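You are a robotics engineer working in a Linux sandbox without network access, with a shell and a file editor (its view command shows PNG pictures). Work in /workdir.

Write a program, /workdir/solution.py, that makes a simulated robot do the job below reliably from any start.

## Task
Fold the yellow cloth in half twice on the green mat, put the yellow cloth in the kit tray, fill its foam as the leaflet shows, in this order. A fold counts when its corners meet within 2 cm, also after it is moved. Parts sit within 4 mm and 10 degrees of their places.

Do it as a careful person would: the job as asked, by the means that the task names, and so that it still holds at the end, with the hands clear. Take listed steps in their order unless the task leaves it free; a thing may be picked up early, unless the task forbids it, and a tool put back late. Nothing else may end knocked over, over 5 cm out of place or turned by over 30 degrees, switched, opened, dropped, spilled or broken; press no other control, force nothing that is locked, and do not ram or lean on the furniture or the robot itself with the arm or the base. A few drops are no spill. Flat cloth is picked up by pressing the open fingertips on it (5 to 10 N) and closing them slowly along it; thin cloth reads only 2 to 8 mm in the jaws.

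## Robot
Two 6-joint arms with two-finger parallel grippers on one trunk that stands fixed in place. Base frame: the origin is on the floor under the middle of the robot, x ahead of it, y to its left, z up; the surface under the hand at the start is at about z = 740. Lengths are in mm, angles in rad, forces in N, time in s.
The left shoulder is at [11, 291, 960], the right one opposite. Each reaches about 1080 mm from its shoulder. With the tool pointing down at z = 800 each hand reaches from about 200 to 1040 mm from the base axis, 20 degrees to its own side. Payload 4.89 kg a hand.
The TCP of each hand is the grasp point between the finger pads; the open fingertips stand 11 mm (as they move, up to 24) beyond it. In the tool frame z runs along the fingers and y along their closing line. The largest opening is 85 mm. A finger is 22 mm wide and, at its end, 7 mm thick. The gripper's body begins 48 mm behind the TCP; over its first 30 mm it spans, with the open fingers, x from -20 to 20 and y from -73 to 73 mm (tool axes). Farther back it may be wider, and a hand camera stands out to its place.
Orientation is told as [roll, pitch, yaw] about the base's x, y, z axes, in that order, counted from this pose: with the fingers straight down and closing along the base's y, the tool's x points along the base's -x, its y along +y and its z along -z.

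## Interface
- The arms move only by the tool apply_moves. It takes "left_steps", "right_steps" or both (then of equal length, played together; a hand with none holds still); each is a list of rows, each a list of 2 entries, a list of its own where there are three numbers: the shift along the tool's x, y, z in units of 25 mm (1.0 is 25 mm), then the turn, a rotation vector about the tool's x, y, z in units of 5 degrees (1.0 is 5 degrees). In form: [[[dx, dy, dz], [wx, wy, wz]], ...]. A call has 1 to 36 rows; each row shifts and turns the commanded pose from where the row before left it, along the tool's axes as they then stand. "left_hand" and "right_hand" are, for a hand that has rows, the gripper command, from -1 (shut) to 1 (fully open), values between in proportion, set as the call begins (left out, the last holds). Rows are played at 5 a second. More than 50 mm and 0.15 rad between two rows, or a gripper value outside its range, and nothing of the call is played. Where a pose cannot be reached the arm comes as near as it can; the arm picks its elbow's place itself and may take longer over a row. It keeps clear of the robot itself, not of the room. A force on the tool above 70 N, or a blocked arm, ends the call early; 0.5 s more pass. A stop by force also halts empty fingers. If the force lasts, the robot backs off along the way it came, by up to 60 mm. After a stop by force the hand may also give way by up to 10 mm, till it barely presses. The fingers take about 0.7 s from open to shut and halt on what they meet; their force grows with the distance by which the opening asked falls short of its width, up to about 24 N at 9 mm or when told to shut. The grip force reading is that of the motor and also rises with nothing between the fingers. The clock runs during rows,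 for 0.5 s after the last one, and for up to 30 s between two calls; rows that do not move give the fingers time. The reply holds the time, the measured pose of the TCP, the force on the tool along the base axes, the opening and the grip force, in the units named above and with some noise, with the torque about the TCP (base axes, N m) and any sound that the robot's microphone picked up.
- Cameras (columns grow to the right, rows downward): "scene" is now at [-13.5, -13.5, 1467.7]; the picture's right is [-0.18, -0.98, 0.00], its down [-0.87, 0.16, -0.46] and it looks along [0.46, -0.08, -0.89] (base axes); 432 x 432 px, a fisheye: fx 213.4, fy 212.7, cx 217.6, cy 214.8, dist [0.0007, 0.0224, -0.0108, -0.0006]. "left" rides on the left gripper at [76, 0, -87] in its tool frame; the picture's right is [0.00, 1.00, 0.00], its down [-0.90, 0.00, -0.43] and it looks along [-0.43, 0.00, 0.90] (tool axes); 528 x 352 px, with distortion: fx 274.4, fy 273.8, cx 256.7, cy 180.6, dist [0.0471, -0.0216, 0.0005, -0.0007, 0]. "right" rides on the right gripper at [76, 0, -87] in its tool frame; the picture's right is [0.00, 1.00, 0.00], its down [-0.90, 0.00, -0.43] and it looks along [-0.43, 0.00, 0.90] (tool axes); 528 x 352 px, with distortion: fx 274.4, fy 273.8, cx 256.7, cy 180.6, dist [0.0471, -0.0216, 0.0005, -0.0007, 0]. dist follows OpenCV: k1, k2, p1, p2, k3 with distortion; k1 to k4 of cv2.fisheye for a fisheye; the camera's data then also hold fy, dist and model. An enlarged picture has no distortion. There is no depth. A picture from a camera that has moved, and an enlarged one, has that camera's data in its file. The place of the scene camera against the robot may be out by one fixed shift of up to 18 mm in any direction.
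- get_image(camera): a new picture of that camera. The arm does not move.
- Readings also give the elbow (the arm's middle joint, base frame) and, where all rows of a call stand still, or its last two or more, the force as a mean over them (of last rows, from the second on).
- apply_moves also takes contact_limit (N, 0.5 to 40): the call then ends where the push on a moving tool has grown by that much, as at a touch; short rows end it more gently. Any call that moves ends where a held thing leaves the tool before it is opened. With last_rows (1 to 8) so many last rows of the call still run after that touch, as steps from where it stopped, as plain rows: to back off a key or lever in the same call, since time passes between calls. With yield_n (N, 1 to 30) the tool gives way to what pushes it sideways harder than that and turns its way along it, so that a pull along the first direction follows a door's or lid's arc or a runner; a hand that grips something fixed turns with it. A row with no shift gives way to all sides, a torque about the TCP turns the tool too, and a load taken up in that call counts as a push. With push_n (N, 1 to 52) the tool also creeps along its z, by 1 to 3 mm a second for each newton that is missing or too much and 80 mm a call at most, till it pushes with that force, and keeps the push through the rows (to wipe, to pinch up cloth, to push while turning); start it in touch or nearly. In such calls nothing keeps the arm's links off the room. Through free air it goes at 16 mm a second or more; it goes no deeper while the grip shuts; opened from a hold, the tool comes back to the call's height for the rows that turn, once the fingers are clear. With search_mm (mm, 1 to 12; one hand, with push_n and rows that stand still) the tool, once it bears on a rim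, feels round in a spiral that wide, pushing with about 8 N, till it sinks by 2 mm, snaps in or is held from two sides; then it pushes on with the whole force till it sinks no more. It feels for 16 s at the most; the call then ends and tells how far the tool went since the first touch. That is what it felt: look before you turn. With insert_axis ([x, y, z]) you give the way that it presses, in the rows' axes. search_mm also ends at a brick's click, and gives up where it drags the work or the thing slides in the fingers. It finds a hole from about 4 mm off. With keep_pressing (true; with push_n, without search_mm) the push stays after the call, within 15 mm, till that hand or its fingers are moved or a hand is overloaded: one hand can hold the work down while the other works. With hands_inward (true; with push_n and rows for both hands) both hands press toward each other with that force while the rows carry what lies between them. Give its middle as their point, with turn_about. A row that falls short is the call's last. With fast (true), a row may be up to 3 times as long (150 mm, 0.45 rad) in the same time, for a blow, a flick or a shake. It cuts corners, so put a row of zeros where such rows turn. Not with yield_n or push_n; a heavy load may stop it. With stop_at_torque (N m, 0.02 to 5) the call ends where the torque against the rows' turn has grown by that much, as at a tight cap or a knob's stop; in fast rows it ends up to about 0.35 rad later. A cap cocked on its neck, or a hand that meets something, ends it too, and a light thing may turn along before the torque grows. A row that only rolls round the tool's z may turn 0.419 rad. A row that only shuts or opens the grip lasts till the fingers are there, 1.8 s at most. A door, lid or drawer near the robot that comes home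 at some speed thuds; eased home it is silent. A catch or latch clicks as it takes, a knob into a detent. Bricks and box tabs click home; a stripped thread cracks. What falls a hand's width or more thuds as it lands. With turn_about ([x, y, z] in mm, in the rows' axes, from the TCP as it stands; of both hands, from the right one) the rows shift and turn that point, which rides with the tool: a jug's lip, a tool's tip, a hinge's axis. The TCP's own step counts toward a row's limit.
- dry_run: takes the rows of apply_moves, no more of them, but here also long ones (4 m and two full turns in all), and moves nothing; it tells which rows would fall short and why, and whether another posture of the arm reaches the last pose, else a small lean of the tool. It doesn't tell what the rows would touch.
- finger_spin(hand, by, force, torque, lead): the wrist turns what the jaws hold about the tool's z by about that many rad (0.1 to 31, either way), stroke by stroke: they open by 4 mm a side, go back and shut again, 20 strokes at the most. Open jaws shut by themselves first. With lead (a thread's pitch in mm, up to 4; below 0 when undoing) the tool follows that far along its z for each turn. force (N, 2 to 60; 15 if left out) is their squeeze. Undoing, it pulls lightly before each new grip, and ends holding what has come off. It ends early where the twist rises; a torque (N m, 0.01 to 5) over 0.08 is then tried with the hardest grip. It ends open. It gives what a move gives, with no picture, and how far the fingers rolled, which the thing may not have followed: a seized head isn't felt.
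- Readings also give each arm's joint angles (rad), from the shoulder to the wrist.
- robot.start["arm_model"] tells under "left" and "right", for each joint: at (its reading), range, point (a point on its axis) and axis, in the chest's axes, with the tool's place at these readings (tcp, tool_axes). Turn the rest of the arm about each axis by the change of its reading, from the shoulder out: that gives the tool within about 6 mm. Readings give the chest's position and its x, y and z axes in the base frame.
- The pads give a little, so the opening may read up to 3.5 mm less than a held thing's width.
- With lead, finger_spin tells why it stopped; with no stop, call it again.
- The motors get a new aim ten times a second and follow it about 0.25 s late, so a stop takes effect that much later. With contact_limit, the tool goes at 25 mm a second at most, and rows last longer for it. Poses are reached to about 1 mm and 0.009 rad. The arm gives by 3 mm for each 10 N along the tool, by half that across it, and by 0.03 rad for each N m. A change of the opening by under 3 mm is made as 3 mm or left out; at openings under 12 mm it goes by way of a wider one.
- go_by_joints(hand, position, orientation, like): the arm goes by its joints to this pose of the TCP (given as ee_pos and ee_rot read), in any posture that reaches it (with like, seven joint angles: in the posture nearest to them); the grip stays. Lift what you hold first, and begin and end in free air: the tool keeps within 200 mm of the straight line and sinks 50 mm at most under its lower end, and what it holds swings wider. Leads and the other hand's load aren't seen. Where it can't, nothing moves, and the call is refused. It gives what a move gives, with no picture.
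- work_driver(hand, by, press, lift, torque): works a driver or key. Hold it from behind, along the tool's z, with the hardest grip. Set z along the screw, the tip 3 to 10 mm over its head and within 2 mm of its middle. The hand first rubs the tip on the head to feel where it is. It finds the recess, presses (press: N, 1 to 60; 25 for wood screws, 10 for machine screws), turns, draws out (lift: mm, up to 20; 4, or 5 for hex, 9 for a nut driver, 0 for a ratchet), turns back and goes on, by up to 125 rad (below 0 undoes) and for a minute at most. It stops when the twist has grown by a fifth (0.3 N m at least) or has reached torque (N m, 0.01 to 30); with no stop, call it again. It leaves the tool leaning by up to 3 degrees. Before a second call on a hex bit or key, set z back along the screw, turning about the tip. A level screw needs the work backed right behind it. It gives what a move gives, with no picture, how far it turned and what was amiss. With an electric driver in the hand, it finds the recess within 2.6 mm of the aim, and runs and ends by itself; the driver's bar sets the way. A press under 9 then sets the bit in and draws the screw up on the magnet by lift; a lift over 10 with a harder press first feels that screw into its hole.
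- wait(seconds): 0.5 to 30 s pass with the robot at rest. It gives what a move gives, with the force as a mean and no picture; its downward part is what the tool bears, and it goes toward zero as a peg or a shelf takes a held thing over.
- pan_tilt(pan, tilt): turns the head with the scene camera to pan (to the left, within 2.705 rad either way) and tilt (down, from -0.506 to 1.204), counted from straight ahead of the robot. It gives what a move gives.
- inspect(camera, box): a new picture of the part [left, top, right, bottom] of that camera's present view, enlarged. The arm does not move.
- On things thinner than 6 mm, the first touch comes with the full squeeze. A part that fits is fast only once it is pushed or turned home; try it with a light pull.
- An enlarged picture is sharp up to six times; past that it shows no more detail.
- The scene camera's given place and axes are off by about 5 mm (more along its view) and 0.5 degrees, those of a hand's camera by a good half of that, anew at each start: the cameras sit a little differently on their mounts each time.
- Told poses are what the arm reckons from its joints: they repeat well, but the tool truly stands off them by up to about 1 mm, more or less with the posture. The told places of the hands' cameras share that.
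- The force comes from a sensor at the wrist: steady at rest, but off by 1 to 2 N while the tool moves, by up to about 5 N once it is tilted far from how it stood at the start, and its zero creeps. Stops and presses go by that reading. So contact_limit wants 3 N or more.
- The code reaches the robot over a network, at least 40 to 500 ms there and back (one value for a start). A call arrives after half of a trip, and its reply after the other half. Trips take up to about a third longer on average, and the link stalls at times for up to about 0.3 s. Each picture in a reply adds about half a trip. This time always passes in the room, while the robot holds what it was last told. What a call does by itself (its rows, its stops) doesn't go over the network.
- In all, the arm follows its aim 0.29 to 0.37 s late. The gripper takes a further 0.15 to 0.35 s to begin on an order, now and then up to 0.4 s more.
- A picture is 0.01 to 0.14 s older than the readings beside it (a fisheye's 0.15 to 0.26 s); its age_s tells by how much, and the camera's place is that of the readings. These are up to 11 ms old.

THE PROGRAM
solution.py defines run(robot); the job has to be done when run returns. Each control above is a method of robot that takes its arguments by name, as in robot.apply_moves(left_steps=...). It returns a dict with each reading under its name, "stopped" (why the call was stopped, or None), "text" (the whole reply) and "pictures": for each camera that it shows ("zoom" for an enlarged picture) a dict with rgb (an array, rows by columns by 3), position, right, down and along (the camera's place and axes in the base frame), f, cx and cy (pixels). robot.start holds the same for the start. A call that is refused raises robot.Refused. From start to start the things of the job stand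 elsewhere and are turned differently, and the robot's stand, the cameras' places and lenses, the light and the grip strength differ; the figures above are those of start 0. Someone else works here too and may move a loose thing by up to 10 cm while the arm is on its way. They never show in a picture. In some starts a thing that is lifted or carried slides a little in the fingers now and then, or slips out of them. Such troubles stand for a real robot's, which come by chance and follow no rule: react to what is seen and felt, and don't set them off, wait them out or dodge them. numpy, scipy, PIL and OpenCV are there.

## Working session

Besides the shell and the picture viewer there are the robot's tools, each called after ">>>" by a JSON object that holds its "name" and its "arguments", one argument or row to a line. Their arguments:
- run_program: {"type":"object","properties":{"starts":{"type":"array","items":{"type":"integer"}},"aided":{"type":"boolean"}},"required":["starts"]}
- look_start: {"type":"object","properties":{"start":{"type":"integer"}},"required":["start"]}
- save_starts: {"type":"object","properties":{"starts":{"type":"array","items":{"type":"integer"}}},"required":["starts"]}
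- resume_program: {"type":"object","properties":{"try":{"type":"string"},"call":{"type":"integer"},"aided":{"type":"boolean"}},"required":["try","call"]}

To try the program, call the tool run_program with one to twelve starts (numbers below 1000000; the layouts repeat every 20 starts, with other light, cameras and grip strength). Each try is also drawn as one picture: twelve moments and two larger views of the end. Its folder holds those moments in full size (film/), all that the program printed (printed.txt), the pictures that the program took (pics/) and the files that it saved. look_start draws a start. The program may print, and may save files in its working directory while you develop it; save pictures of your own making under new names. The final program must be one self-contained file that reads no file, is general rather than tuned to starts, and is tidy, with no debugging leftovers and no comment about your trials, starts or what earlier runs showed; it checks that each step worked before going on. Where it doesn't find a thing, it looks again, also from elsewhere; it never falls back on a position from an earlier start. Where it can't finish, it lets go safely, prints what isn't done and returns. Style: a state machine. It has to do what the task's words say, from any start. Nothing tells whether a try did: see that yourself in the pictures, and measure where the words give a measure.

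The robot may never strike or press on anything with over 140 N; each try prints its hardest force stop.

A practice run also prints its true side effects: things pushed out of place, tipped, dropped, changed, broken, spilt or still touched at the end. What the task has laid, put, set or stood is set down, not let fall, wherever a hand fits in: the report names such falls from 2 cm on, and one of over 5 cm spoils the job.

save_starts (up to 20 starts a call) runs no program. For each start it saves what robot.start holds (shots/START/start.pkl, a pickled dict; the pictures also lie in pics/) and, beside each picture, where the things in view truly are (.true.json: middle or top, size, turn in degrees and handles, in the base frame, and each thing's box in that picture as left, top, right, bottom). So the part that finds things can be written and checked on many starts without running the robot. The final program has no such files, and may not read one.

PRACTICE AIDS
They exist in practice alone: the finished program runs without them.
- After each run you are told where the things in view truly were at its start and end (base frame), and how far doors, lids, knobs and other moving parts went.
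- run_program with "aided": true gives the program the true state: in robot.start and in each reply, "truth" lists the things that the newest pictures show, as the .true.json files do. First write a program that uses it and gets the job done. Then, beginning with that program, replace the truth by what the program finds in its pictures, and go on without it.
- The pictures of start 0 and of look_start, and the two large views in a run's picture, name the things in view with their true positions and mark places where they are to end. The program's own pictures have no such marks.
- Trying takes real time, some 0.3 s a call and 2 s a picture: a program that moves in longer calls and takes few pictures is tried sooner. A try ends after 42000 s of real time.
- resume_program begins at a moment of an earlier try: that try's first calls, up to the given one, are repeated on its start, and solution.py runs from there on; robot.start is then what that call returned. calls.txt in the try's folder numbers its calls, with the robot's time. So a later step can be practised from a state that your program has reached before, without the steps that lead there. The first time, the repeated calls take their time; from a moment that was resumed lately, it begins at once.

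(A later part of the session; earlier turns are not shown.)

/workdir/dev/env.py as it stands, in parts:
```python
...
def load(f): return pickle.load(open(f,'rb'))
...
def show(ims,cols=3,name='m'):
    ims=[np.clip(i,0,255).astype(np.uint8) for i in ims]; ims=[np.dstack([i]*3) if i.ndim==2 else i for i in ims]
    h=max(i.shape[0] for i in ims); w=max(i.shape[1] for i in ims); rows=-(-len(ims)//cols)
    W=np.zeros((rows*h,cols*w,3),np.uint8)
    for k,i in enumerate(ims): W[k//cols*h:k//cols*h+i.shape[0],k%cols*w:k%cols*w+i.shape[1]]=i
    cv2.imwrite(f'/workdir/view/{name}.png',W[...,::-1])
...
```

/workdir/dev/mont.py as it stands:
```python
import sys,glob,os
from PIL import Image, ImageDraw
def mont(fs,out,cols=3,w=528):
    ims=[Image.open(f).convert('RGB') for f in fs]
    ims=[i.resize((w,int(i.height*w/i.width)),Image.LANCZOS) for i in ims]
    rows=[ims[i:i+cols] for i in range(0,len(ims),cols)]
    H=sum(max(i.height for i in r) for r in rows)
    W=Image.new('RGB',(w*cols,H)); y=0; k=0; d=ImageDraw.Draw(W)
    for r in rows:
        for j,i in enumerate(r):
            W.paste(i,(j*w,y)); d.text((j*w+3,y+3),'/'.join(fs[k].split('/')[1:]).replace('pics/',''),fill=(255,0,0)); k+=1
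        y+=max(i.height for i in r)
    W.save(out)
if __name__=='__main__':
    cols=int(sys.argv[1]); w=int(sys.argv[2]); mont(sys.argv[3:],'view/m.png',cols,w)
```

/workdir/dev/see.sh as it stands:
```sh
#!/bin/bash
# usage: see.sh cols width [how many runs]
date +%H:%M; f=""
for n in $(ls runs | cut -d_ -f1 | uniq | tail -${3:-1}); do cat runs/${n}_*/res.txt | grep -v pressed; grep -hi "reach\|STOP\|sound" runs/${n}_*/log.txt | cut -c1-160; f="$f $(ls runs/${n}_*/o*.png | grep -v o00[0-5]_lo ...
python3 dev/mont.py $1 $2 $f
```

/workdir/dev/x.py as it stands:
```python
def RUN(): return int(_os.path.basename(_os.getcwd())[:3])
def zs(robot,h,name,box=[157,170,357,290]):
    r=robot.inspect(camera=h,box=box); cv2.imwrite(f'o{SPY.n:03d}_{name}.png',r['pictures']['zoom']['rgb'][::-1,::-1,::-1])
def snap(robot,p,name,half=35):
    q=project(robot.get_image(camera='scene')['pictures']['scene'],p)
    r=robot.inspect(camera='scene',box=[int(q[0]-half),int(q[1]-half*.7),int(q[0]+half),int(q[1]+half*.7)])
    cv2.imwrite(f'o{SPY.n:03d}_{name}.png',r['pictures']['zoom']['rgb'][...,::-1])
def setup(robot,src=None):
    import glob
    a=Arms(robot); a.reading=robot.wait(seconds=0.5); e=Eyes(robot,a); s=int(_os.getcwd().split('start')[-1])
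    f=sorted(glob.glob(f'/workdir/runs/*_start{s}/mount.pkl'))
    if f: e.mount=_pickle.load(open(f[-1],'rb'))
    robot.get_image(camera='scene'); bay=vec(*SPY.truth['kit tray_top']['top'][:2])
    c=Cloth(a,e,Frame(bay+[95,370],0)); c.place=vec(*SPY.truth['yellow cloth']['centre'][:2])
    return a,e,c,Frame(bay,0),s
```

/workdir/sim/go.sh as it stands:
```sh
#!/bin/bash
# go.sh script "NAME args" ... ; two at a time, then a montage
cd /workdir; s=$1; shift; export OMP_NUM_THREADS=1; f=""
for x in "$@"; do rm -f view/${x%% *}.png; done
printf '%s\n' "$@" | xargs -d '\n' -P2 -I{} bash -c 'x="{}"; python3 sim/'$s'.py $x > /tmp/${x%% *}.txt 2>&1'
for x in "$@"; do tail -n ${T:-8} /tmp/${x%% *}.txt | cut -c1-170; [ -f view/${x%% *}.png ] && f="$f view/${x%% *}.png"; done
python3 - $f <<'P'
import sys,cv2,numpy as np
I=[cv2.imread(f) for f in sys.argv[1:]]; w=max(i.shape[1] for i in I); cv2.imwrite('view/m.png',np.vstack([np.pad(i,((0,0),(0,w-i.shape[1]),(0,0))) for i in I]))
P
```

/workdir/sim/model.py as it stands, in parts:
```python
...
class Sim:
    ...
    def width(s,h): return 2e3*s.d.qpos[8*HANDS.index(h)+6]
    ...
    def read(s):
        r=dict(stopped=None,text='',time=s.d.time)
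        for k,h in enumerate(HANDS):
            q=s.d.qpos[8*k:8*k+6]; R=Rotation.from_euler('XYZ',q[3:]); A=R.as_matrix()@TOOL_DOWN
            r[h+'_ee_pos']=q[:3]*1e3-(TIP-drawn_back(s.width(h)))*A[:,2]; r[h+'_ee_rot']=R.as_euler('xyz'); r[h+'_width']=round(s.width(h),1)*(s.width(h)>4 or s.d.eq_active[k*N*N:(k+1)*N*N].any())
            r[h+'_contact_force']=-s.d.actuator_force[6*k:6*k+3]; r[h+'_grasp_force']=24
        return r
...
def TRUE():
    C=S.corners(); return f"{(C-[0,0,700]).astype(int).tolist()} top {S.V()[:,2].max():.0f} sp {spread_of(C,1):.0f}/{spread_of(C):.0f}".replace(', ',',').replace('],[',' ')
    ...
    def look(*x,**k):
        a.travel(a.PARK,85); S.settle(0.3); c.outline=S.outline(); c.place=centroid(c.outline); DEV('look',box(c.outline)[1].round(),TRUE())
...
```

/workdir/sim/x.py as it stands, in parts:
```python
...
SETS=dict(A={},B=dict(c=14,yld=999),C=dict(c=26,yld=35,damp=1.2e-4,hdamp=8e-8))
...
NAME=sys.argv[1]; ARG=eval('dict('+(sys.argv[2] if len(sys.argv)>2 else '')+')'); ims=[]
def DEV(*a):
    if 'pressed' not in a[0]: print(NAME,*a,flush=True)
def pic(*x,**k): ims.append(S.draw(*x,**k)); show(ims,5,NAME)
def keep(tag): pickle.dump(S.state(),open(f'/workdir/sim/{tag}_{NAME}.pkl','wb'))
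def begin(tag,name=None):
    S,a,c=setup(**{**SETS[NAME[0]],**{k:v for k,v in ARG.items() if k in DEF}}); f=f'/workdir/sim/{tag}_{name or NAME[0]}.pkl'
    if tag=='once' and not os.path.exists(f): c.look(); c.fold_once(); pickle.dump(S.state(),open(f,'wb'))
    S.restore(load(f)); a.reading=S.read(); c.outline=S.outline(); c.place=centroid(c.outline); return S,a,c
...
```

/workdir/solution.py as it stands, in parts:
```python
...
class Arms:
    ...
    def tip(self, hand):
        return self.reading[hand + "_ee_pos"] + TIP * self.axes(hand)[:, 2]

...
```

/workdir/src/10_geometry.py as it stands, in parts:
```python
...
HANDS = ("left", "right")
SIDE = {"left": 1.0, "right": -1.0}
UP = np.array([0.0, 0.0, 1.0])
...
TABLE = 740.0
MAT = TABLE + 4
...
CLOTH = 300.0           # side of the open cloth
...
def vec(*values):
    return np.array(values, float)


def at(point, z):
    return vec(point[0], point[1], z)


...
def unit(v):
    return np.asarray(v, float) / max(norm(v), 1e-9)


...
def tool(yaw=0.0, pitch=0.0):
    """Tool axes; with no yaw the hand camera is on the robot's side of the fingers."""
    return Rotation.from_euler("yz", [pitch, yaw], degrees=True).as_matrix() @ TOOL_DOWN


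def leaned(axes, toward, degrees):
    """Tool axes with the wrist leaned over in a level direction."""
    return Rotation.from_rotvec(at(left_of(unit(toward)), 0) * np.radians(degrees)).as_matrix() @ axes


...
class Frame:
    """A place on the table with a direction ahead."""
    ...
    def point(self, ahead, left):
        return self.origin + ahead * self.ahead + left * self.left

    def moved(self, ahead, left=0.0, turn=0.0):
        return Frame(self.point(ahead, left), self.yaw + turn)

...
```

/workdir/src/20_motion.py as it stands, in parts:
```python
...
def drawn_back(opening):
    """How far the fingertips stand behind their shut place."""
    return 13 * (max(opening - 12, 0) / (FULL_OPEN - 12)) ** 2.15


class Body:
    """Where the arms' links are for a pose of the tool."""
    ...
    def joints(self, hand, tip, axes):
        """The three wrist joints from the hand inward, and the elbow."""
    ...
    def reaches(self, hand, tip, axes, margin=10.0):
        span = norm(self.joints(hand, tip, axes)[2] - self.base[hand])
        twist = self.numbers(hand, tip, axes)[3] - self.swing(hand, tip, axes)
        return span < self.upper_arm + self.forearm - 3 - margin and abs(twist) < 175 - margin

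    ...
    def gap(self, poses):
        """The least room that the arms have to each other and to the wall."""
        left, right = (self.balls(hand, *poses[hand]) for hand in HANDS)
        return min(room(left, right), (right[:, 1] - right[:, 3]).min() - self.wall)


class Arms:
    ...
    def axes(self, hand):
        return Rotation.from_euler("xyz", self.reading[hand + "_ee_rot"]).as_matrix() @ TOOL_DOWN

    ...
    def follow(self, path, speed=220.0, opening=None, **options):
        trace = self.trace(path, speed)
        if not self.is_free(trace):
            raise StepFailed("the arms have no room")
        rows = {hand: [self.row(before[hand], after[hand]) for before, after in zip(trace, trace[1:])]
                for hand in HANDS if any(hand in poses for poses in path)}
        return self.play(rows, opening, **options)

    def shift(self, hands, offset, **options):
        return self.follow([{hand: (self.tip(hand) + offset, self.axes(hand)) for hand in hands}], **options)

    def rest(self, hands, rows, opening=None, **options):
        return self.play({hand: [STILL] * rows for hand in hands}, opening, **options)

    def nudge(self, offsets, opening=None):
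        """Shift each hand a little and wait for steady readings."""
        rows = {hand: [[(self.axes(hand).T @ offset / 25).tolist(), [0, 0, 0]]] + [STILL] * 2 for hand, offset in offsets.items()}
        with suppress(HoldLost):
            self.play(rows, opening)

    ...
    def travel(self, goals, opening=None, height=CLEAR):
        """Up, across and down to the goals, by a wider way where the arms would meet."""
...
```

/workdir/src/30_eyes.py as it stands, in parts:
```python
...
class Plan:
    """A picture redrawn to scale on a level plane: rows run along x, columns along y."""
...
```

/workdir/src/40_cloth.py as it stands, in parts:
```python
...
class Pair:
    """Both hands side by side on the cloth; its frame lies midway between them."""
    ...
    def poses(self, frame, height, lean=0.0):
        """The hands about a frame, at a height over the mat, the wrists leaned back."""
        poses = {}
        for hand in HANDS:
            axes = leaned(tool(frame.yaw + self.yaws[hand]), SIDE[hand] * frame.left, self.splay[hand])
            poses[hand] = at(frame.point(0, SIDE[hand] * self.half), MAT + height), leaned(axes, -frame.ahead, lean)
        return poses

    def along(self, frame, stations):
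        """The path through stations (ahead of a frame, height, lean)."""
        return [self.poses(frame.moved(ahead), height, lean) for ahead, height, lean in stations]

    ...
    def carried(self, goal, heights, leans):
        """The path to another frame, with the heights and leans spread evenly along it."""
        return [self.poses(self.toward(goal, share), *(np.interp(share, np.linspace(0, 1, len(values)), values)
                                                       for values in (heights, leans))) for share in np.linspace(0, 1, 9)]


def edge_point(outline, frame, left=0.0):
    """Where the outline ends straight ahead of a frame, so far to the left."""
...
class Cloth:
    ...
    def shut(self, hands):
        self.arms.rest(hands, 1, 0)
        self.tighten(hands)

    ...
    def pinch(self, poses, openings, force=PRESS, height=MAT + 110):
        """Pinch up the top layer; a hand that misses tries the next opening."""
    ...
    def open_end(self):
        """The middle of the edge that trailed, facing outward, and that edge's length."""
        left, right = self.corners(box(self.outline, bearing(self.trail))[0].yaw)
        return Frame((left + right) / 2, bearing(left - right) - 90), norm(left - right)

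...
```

```bash
cd /workdir
tail -12 sim/model.py | cut -c1-220; cat sim/mk.py; cat dev/env.py
cat > /tmp/g.py <<'E'
exec(open('/workdir/dev/env.py').read())
b=Body(load('/workdir/shots/0/start.pkl'))
for x0,y0 in ((530,30),(630,30),(530,130),(630,130)):
  for lean in (35,50):
    out=[]
    for sl,sr in ((0,20),(0,30),(0,40),(10,20),(10,30),(15,15)):
        G=Frame((x0,y0),0); p=Pair(G.point(0,-110),G.point(0,-138),(sl,sr),(-90,90)); P=p.poses(p.frame,10,lean)
        out.append((round(b.gap(P)),all(b.reaches(h,*P[h]) for h in HANDS)))
    print(x0,y0,lean,out)
print(b.hand,b.wrist,b.offset)
E
python3 /tmp/g.py
```

```text
        for t in s.m.flex_elem.reshape(-1,3)[:800]: cv2.fillConvexPoly(im,np.int32((V[t,:2]-o)*8),1,8,3)
        c=max(cv2.findContours(cv2.dilate(im,np.ones((3,3))),cv2.RETR_EXTERNAL,cv2.CHAIN_APPROX_NONE)[0],key=len)
        return c.reshape(-1,2)+o
def spread_of(C,k=3): return max(sorted(norm(p-q) for q in C)[k] for p in C)
def TRUE():
    C=S.corners(); return f"{(C-[0,0,700]).astype(int).tolist()} top {S.V()[:,2].max():.0f} sp {spread_of(C,1):.0f}/{spread_of(C):.0f}".replace(', ',',').replace('],[',' ')
def setup(**kw):
    global S
    S=Sim(**kw); a=Arms(S); c=Cloth(a,None,Frame(S.P['mat'],0))
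    def look(*x,**k):
        a.travel(a.PARK,85); S.settle(0.3); c.outline=S.outline(); c.place=centroid(c.outline); DEV('look',box(c.outline)[1].round(),TRUE())
    c.look=look; c.HELD=0.7; return S,a,c
exec(open('/workdir/sim/x.py').read()); S,a,c=setup(**SETS[NAME]); c.look()
middles=[c.open_end()[0].moved(-CLOTH/2,0,t) for t in (90,-90)]
pair=Pair(*sorted([edge_point(c.outline,m)-12*m.ahead for m in middles],key=lambda p:-p[1]),yaws=(90,90))
c.pinch(pair.poses(pair.frame,2),(39,42,45),2); goal=Frame((580,30),0)
a.follow([pair.poses(pair.frame,20),pair.poses(pair.frame,175,10)],speed=110); a.follow(pair.carried(goal.moved(235),(175,147),(10,30)),speed=150); a.rest(HANDS,2)
a.follow(pair.along(goal,((230,137,30),(180,128,30),(140,118,30),(100,106,30),(75,92,30),(45,60,30),(27,25,32),(16,11,35),(0,9,35))),speed=90); keep('both')
a.rest(['right'],1,20); a.shift(['right'],vec(-35,0,50),speed=100); a.travel({'right':a.PARK['right']}); DEV('once',TRUE()); keep('held'); pic()
import glob,pickle,sys,os
for f in sorted(glob.glob('/workdir/src/*.py')): exec(compile(open(f).read(),f,'exec'))
np.set_printoptions(precision=2,suppress=True,linewidth=200)
def DEV(*a): print(*a)
def SAVE(*a,**k): pass
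def TRUE(): return ''
def load(f): return pickle.load(open(f,'rb'))
def corr(pic,m): return Eyes.corrected(Eyes,pic,m)
def show(ims,cols=3,name='m'):
    ims=[np.clip(i,0,255).astype(np.uint8) for i in ims]; ims=[np.dstack([i]*3) if i.ndim==2 else i for i in ims]
    h=max(i.shape[0] for i in ims); w=max(i.shape[1] for i in ims); rows=-(-len(ims)//cols)
    W=np.zeros((rows*h,cols*w,3),np.uint8)
    for k,i in enumerate(ims): W[k//cols*h:k//cols*h+i.shape[0],k%cols*w:k%cols*w+i.shape[1]]=i
    cv2.imwrite(f'/workdir/view/{name}.png',W[...,::-1])
def TRUTH(p): return ''
def SHOT(*a): pass
530 30 35 [(-18, True), (1, True), (8, True), (1, True), (9, True), (1, True)]
530 30 50 [(-18, True), (1, True), (8, True), (1, True), (9, True), (1, True)]
630 30 35 [(-18, True), (1, True), (8, True), (1, True), (9, True), (1, True)]
630 30 50 [(-18, True), (1, True), (8, True), (1, True), (9, True), (1, True)]
530 130 35 [(-18, True), (1, True), (8, True), (1, True), (9, True), (1, True)]
530 130 50 [(-18, True), (1, True), (8, True), (1, True), (9, True), (1, True)]
630 130 35 [(-18, True), (1, True), (8, True), (1, True), (9, True), (1, True)]
630 130 50 [(-18, True), (1, True), (8, True), (1, True), (9, True), (1, True)]
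266.02801999999997 99.95849999999997 134.00745000000003
```

```bash
cd /workdir && cat > dev/w.py <<'E'
INS=40.0
def fold1(a,c,goal,force=5,lean=45):
    middles=sorted([c.open_end()[0].moved(-CLOTH/2,0,t) for t in (90,-90)],key=lambda m:-m.ahead[1])
    pair=Pair(*[edge_point(c.outline,m)-k*m.ahead for m,k in zip(middles,(INS,12))],yaws=(90,90))
    c.pinch(pair.poses(pair.frame,2),(39,42,45),force); g=goal.moved(0,-(INS-12)/2)
    a.follow([pair.poses(pair.frame,20),pair.poses(pair.frame,175,10)],speed=110); a.follow(pair.carried(g.moved(235),(175,147),(10,30)),speed=150); a.rest(HANDS,2)
    DEV('hangs',TRUE())
    a.follow(pair.along(g,((230,137,30),(180,128,30),(140,118,30),(100,106,30),(75,92,30),(45,60,33),(27,28,40),(16,14,lean),(0,12,lean))),speed=90)
def upper(axes): return axes[:,1]*np.sign(axes[2,1])
def gape(a,h,start,end,step=12):
    """move the upper finger only"""
    ws=np.linspace(start,end,int(np.ceil(abs(end-start)/step))+1)
    for w0,w1 in zip(ws,ws[1:]):
        A=a.axes(h); a.nudge({h:upper(A)*(w1-w0)/2+A[:,2]*(drawn_back(w1)-drawn_back(w0))},w1)
def limited(A,most):
    lean=np.degrees(np.arccos(np.clip(-A[2,2],-1,1))); return leaned(A,-A[:2,2],min(0,most-lean))
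def page(goal,keys,lean=45):
    r=150-INS; M=at(goal.origin,MAT); flat=leaned(tool(goal.yaw+90),-goal.ahead,90); diag=at(unit(goal.ahead+goal.left),0); path=[]
    for th,ph,k,z in keys:
        R=Rotation.from_euler('z',-ph,degrees=True).as_matrix()@Rotation.from_rotvec(diag*np.radians(th)).as_matrix()
        path.append({'left':(M+k*R@at(r*goal.left,0)+z*UP,limited(R@flat,lean))})
    return path
KEYS=dict(a=[(30,0,1,12),(60,0,1,12),(90,0,1,12),(120,0,1,12),(140,10,1,12),(155,30,1,12),(165,55,1,14),(173,75,.95,16),(180,90,.9,20)],
          b=[(30,0,1,12),(60,0,1,12),(90,10,1,12),(110,25,1,12),(125,45,1,12),(145,65,1,12),(165,80,.95,14),(180,90,.9,20)],
          c=[(30,0,1,12),(60,0,1,12),(90,0,1,8),(120,0,1,5),(150,0,1,5),(170,10,1,10),(180,30,1,20),(180,50,1,20),(180,70,1,20),(180,90,1,20)])
E
cat > sim/mk.py <<'E'
exec(open('/workdir/sim/x.py').read()); exec(open('/workdir/dev/w.py').read()); S,a,c=setup(**SETS[NAME]); c.look()
fold1(a,c,Frame((580,30),0),2); DEV('once',TRUE()); keep('both'); pic(-140,30)
E
cat > sim/s3.py <<'E'
exec(open('/workdir/sim/x.py').read()); exec(open('/workdir/dev/w.py').read()); S,a,c=begin('both'); Z=(320,240); goal=Frame((580,30),0)
a.rest(['right'],1,20); a.shift(['right'],vec(-35,0,50),speed=100); a.travel({'right':a.PARK['right']})
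path=page(goal,KEYS[ARG['k']]); n=len(path)
for k in (slice(0,3),slice(3,n-4),slice(n-4,n-2),slice(n-2,n)):
    a.follow(path[k],speed=110); pic(-30,25,(650,20,780),380,size=Z); DEV('turn',TRUE())
pic(0,80,(650,20,780),380,size=Z)
E
time sim/go.sh mk A D; time sim/go.sh s3 "A1 k='a'" "A2 k='b'" "A3 k='c'" "D1 k='a'"
```

```text
A look [302. 302.] [[534,154,45 534,-145,45 835,-145,45 835,154,45]] top 745 sp 300/424
A   take {'left': (4.4, 24), 'right': (3.8, 24)} [[550,159,45 549,-142,45 822,-145,45 821,157,45]] top 763 sp 273/409
A hangs [[837,178,59 815,-115,54 817,-117,55 838,182,63]] top 904 sp 6/300
A once [[712,183,45 714,-116,45 715,-120,47 714,181,47]] top 778 sp 5/305
D look [302. 302.] [[534,154,45 534,-145,45 835,-145,45 835,154,45]] top 745 sp 300/424
D   take {'left': (4.2, 24), 'right': (3.9, 24)} [[548,160,45 549,-143,45 823,-145,45 820,159,45]] top 772 sp 274/411
D hangs [[801,184,57 813,-114,54 828,-116,56 816,179,57]] top 907 sp 16/302
D once [[711,185,45 713,-115,45 715,-120,47 715,181,47]] top 778 sp 6/305
A1 turn [[708,179,66 714,-115,45 713,-121,47 734,144,72]] top 863 sp 44/302
A1 turn [[756,108,45 714,-115,45 712,-122,47 755,95,45]] top 824 sp 13/235
A1 turn [[761,-2,47 714,-116,45 710,-126,47 761,-4,45]] top 790 sp 11/134
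A1 turn [[711,-90,51 713,-116,45 695,-133,45 712,-93,47]] top 791 sp 26/47
A2 turn [[726,166,67 714,-115,45 713,-121,47 737,141,73]] top 863 sp 28/289
A2 turn [[759,103,60 714,-115,45 713,-122,47 745,70,45]] top 856 sp 39/231
A2 turn [[755,-36,47 714,-115,45 712,-122,47 753,-47,45]] top 820 sp 11/96
A2 turn [[715,-89,52 714,-115,45 706,-125,47 712,-94,49]] top 790 sp 13/38
A3 turn [[696,181,56 714,-115,45 713,-121,47 738,128,69]] top 859 sp 69/304
A3 turn [[749,132,51 714,-115,45 712,-123,47 742,107,45]] top 791 sp 27/259
A3 turn [[760,9,45 713,-119,45 685,-149,45 753,10,45]] top 797 sp 41/175
A3 turn [[711,-102,48 711,-120,45 664,-160,45 713,-89,47]] top 785 sp 62/86
D1 turn [[717,177,70 714,-114,45 712,-123,47 724,166,74]] top 866 sp 14/302
D1 turn [[746,143,75 714,-114,45 710,-126,47 748,130,71]] top 827 sp 14/274
D1 turn [[769,-8,47 714,-114,45 707,-127,47 767,-15,45]] top 790 sp 15/134
D1 turn [[714,-96,50 714,-114,45 697,-131,46 714,-98,48]] top 787 sp 24/39
real	0m29.269s
user	0m54.414s
sys	0m0.232s

real	1m39.021s
user	3m13.676s
sys	0m0.322s
```

View /workdir/view/m.png

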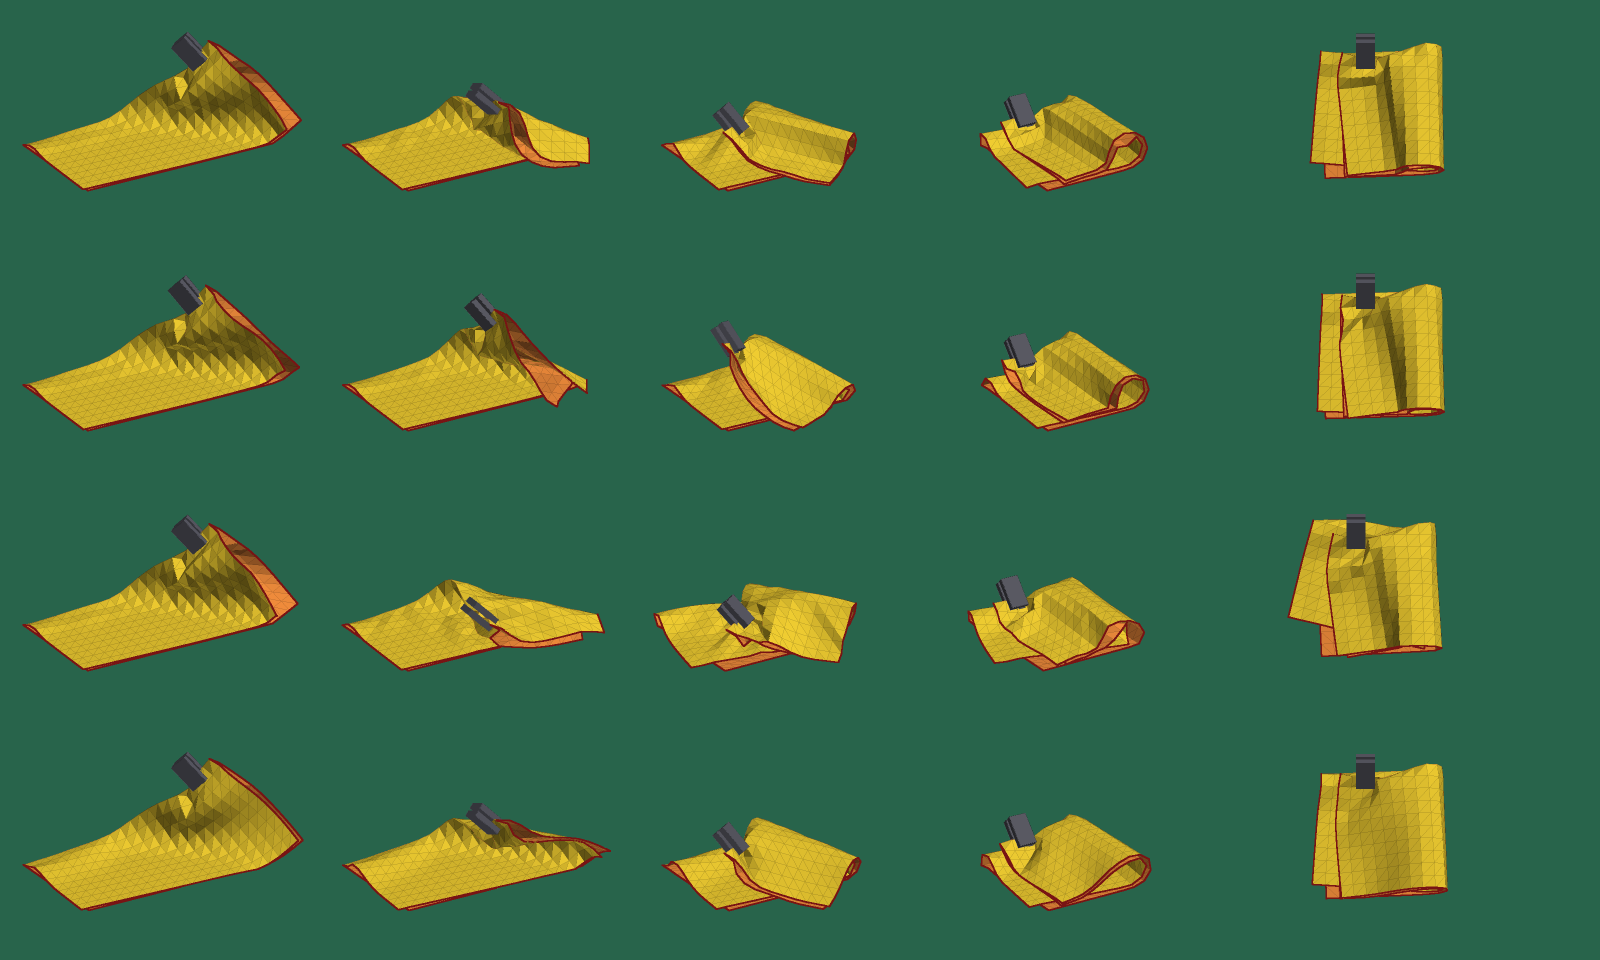

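```bash
cd /workdir && cat >> dev/w.py <<'E'
KEYS['d']=[(30,0,1,12),(60,0,1,12),(90,10,1,12),(110,25,1,12),(128,45,1,12),(148,63,.97,12),(166,79,.95,14),(180,90,.92,22)]
def station(goal,h,inset,z,ahead=0,lean=45,splay=None):
    splay={'left':0,'right':34}[h] if splay is None else splay
    return at(goal.point(ahead,inset-150),MAT+z),leaned(leaned(tool(goal.yaw-90*SIDE[h]),SIDE[h]*goal.left,splay),-goal.ahead,lean)
def meet(a,c,goal,see,k='d'):
    gape(a,'right',3,14); a.follow([{'right':station(goal,'right',13,12,3)}],speed=60); gape(a,'right',14,80,17)
    path=page(goal,KEYS[k])
    for s in (slice(0,3),slice(3,5),slice(5,None)): a.follow(path[s],speed=110); DEV('turn',a.width('left'),TRUE()); see('turn')
    a.follow([{'left':station(goal,'left',INS,18,5)}],speed=60)
    gape(a,'right',80,14,17); c.shut(['right']); DEV('met',a.width('right'),TRUE()); see('met')
def zipup(a,c,goal,see,w=18,end=122):
    a.rest(['left'],1,16); out=station(goal,'left',INS,18+22,5-22)
    a.follow([{'left':out}],speed=60); a.follow([{'left':station(goal,'left',INS,24+22,3-22),'right':station(goal,'right',13,24,3)}],speed=60,opening=44)
    a.follow([{'left':station(goal,'left',INS,23,3)}],speed=50); a.rest(['left'],1,w); see('in')
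    a.follow([{'left':station(goal,'left',INS+15,14,3),'right':station(goal,'right',13,14,1)},{'left':station(goal,'left',end,13,3)}],speed=40); see('zip')
    c.shut(['left']); DEV('zipped',a.width('left'),TRUE())
def hang(a,c,goal,see,end=122):
    P=lambda x,z,l:{'left':station(goal,'left',end,z,x,l),'right':station(goal,'right',13,z,x,l)}
    a.follow([P(10,40,40),P(50,110,30),P(110,175,15),P(200,175,15)],speed=110); a.rest(HANDS,2); DEV('hangs',[a.width(h) for h in HANDS],TRUE()); see('hang')
    a.follow([P(*k) for k in ((230,147,30),(230,137,30),(180,128,30),(140,118,30),(100,106,30),(75,92,30),(45,60,33),(27,28,40),(16,14,45),(0,12,45))],speed=90); DEV('laid',TRUE()); see('laid')
E
cat > sim/s4.py <<'E'
exec(open('/workdir/sim/x.py').read()); exec(open('/workdir/dev/w.py').read()); S,a,c=begin('both'); Z=(320,240); goal=Frame((580,30),0)
def see(n):
    if n in('met','in','zip'): pic(170,25,(590,-40,765),200,size=Z)
    elif n!='turn': pic(-50,25,size=Z)
meet(a,c,goal,see); keep('met'); zipup(a,c,goal,see); hang(a,c,goal,see)
E
time T=9 sim/go.sh s4 A D
```

```text
A turn 4.0 [[684,175,52 715,-115,45 716,-119,47 676,158,67]] top 863 sp 24/297
A turn 4.0 [[764,25,45 716,-115,45 716,-119,47 740,27,45]] top 841 sp 24/152
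A turn 4.0 [[713,-86,52 715,-115,45 710,-122,47 713,-84,49]] top 791 sp 9/39
A met 4.3 [[718,-83,52 716,-114,45 718,-115,47 719,-79,49]] top 796 sp 5/36
A zipped 4.0 [[713,-48,52 709,-111,45 711,-106,47 707,-49,49]] top 780 sp 7/64
A hangs [4.1, 44.0] [[811,-72,106 684,-94,45 687,-100,47 734,-31,95]] top 932 sp 87/142
A laid [[673,-105,45 684,-92,45 671,-91,46 687,-36,49]] top 796 sp 56/70
D turn 4.0 [[721,173,72 715,-113,45 715,-121,47 728,162,81]] top 866 sp 16/296
D turn 4.0 [[766,31,45 715,-113,45 713,-121,47 767,2,45]] top 836 sp 30/162
D turn 3.9 [[715,-96,51 715,-113,45 709,-121,47 715,-98,49]] top 791 sp 10/26
D met 4.9 [[717,-100,51 715,-111,45 717,-114,47 721,-97,49]] top 796 sp 5/18
D zipped 3.8 [[717,-31,52 710,-105,45 710,-103,47 713,-36,49]] top 785 sp 7/74
D hangs [4.0, 44.0] [[875,-60,144 685,-80,45 684,-84,47 824,-85,119]] top 938 sp 63/216
D laid [[675,-86,48 687,-76,45 675,-77,46 698,-69,49]] top 803 sp 13/29
real	2m18.534s
user	4m19.621s
sys	0m0.219s
```

View /workdir/view/m.png

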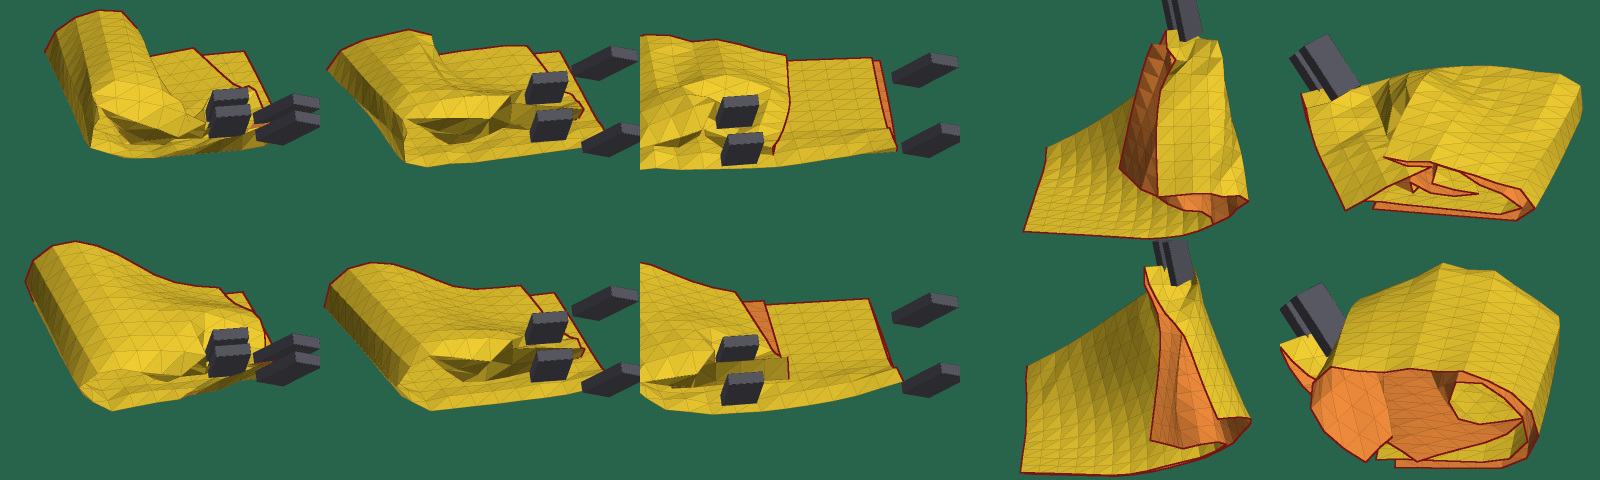

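```bash
cd /workdir && sed -i "s/^INS=40.0/INS=46.0; RI=18.0/; s/'right',13,/'right',RI,/g; s/,speed=60,opening=44)/,speed=60); a.rest(['left'],1,44)/" dev/w.py && cat > dev/u3.py <<'E'
def run(robot):
    a,e,c,bay,s=setup(robot); c.trail=vec(-1,0); c.look(); goal=Frame((c.mat.origin[0]-145,c.mat.origin[1]-50),0)
    def see(n):
        if n in('met','in','zip'): zs(robot,'right',n,[127,130,387,300])
        if n in('in','zip'): zs(robot,'left',n,[127,130,387,300])
        elif n=='hang': snap(robot,a.tip('left')+vec(0,-50,-70),n,45)
        else: snap(robot,at(goal.point(60,-40),MAT+30),n,45)
    fold1(a,c,goal); DEV('once',a.tip('left'),a.tip('right'),TRUE()); meet(a,c,goal,see); zipup(a,c,goal,see); hang(a,c,goal,see)
E
cat src/*.py dev/x.py dev/w.py dev/u3.py dev/wrap.py > solution.py
```

```text
(no output)
```

>>> {"name": "resume_program", "arguments": {
  "try": "102_start15",
  "call": 25,
  "aided": true
}}

```text
start 15: the program ran to its end; ended at 104 s after 27 calls; force stops 0; side effects: microfibre is still touched; picture: runs/105_start15/film.png
truly, at the start (base frame, mm): yellow cloth middle [758.0, 174.0, 758.0], its own corners [[750.0, 235.0, 745.0], [679.0, 204.0, 745.0], [842.0, 91.0, 745.0], [882.0, 226.0, 746.0]], 36% lying open; green mat top [725.0, 80.0, 744.0], turned 90.0 degrees; kit tray top [630.0, -290.0, 744.0], turned -90.0 degrees; blue spray bottle middle [612.0, -525.0, 789.0], turned -91.0 degrees; red primer bottle middle [650.0, -459.0, 774.0], turned -43.0 degrees; green wax tube middle [695.0, -547.0, 780.0], turned 94.0 degrees; pocket squeegee middle [559.0, -445.0, 789.0], turned -90.0 degrees; felt block middle [394.0, -405.0, 770.0], turned -21.0 degrees; kit tray middle [680.0, -290.0,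 755.0], turned -90.0 degrees; cleaning kit leaflet middle [961.0, -400.0, 873.0], turned -93.0 degrees
truly, at the end (base frame, mm): yellow cloth middle [640.0, 33.0, 748.0], its own corners [[708.0, 186.0, 745.0], [710.0, -106.0, 754.0], [708.0, -113.0, 752.0], [686.0, 179.0, 747.0]], 50% lying open; green mat top [725.0, 80.0, 744.0], turned 90.0 degrees; kit tray top [630.0, -290.0, 744.0], turned -90.0 degrees; red primer bottle middle [650.0, -459.0, 774.0], turned -43.0 degrees; pocket squeegee middle [559.0, -445.0, 789.0], turned -90.0 degrees; kit tray middle [680.0, -290.0, 755.0], turned -90.0 degrees
```

```bash
cd /workdir && dev/see.sh 4 400
```

```text
22:43
5 look 72317 [255. 306.] -7.0 [[577,188,745],[544,-100,745],[745,-124,751],[772,156,745]] top 767 sp 354
21   take {'left': (2.1, 27.7), 'right': (2.3, 28.0)} [[597,188,745],[561,-102,745],[744,-123,748],[770,155,747]] top 778 sp 344
24 hangs [[816,183,761],[817,-105,759],[813,-110,766],[837,169,776]] top 907 sp 293
25 once [581.5 131.6 754.9] [ 580.8 -106.7  756.1] [[710,184,745],[711,-107,754],[710,-115,751],[690,176,747]] top 773 sp 299
27 FAILED stopped in row 7 (right hand): the arm was blocked (forearm on something outside); the commanded pose is now the measured one
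     STOP stopped in row 7 (right hand): the arm was blocked (forearm on something outside); the commanded pose is now the measured one
## FAILED stopped in row 7 (right hand): the arm was blocked (forearm on something outside); the commanded pose is now the measured oneTraceback (most recent call last):
    fh = fp.fileno()
         ^^^^^^^^^
AttributeError: '_idat' object has no attribute 'fileno'

During handling of the above exception, another exception occurred:

Traceback (most recent call last):
  File "/workdir/dev/mont.py", line 15, in <module>
    cols=int(sys.argv[1]); w=int(sys.argv[2]); mont(sys.argv[3:],'view/m.png',cols,w)
                                               ~~~~^^^^^^^^^^^^^^^^^^^^^^^^^^^^^^^^^^
  File "/workdir/dev/mont.py", line 13, in mont
    W.save(out)
    ~~~~~~^^^^^
ValueError: cannot write empty image
```

View /workdir/view/m.png

```bash
cd /workdir && tail -8 runs/105_start15/log.txt | cut -c1-200; ls runs/105_start15/film | tail -3; cat > /tmp/g.py <<'E'
exec(open('/workdir/dev/env.py').read()); exec(open('/workdir/dev/w.py').read())
b=Body(load('/workdir/shots/0/start.pkl')); g=Frame((580,30),0)
for sp in (0,20,34): print(sp,[j.round() for j in b.joints('right',*station(g,'right',18,12,splay=sp))])
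print(b.base,b.upper_arm,b.forearm)
E
python3 /tmp/g.py; python3 dev/mont.py 2 700 $(ls runs/105_start15/film/* | tail -2)
```

```text
26 t=101.6 r=172 meet>gape>nudge  {right_steps: 3, right_hand: -0.67}
     r [567.9, -106.7, 777.0] [-44.8   0.3  89.9] F[-0.2, 2.3, 0.0] w14.5 g0.1
     C [[710,184,745],[710,-106,754],[709,-115,752],[690,176,747]] top 773 sp 299
27 t=103.6 r=182 meet  {right_steps: 7}
     r [569.2, -113.5, 775.4] [-47.6 -18.5 109.8] F[-1.3, 1.3, 0.7] w14.5 g0.0
     STOP stopped in row 7 (right hand): the arm was blocked (forearm on something outside); the commanded pose is now the measured one
     C [[708,186,745],[710,-106,754],[708,-113,752],[686,179,747]] top 773 sp 299
## FAILED stopped in row 7 (right hand): the arm was blocked (forearm on something outside); the commanded pose is now the measured one
09_92s.png
10_100s.png
11_104s.png
0 [array([ 392., -102.,  944.]), array([ 325., -136.,  878.]), array([ 386., -255.,  878.]), array([ 325., -286., 1264.])]
20 [array([ 403., -193.,  933.]), array([ 338., -210.,  859.]), array([ 372., -340.,  859.]), array([ 360., -343., 1251.])]
34 [array([ 424., -251.,  912.]), array([ 357., -257.,  838.]), array([ 369., -391.,  838.]), array([ 387., -389., 1230.])]
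{'left': array([ 60.1, 420. , 959.9]), 'right': array([  60.1, -420. ,  959.9])} 424.95022204208493 392.0698917285029
```

View /workdir/view/m.png

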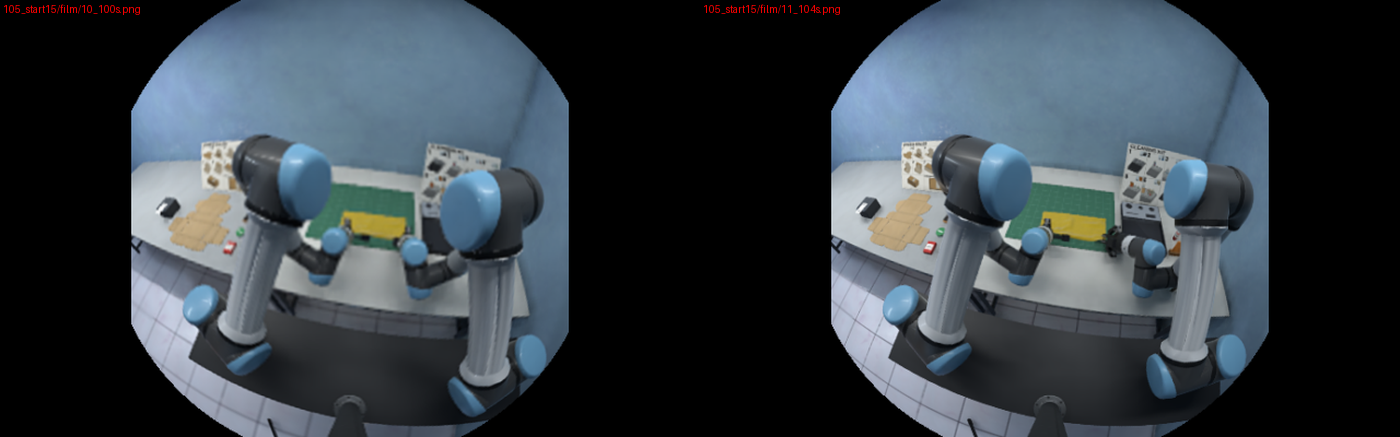

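```bash
cd /workdir; cat > /tmp/g.py <<'E'
exec(open('/workdir/dev/env.py').read()); import json
ims=[]; P=[]
for s in range(20):
    st=load(f'/workdir/shots/{s}/start.pkl'); T={}
    for f in glob.glob(f'/workdir/shots/{s}/**/*.true.json',recursive=True):
        j=json.load(open(f)); j=j if isinstance(j,list) else j.get('things',j)
        for t in j: T[t['name']+('_top' if 'top' in t else '')]=t
    m=vec(*T['green mat_top']['top'][:2])
    for k,t in T.items():
        if 'centre' in t and not any(w in k for w in('cloth','tray','leaflet')): P.append(vec(*t['centre'][:2])-m)
    if s<8:
        p=Plan(st['pictures']['scene'],m+[0,100],800,TABLE,4); ims.append(p.rgb[::-1,::-1][80:330])
P=np.array(P); print(P.min(0),P.max(0),P[P[:,1]>-470].tolist()); show(ims,4)
E
python3 /tmp/g.py
```

```text
Traceback (most recent call last):
  File "/tmp/g.py", line 8, in <module>
    m=vec(*T['green mat_top']['top'][:2])
           ~^^^^^^^^^^^^^^^^^
KeyError: 'green mat_top'
```

View /workdir/view/m.png

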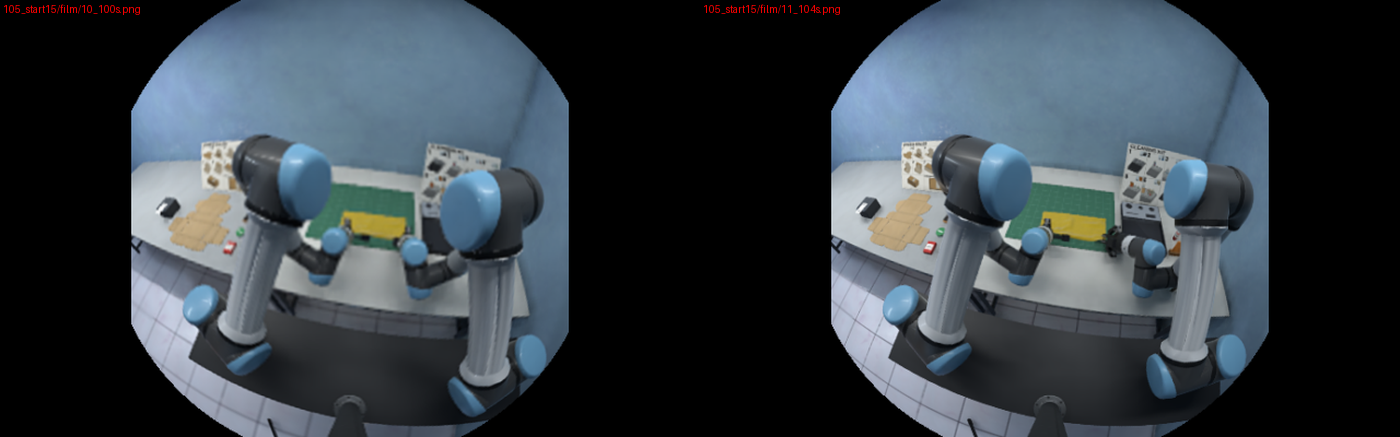

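```bash
cd /workdir && sed -i "s/m=vec(\*T\['green mat_top'\]\['top'\]\[:2\])/m=next((vec(*T[k][q][:2])+o for k,q,o in (('green mat_top','top',0),('kit tray_top','top',vec(95,370)),('kit tray','centre',vec(45,370))) if k in T),None)\n    if m is None: print(s,list(T)); continue/" /tmp/g.py && python3 /tmp/g.py
```

```text
[-338. -661.] [ 127. -392.] [[-294.0, -392.0], [-282.0, -419.0], [-325.0, -465.0], [-233.0, -402.0], [-338.0, -461.0], [-290.0, -432.0]]
```

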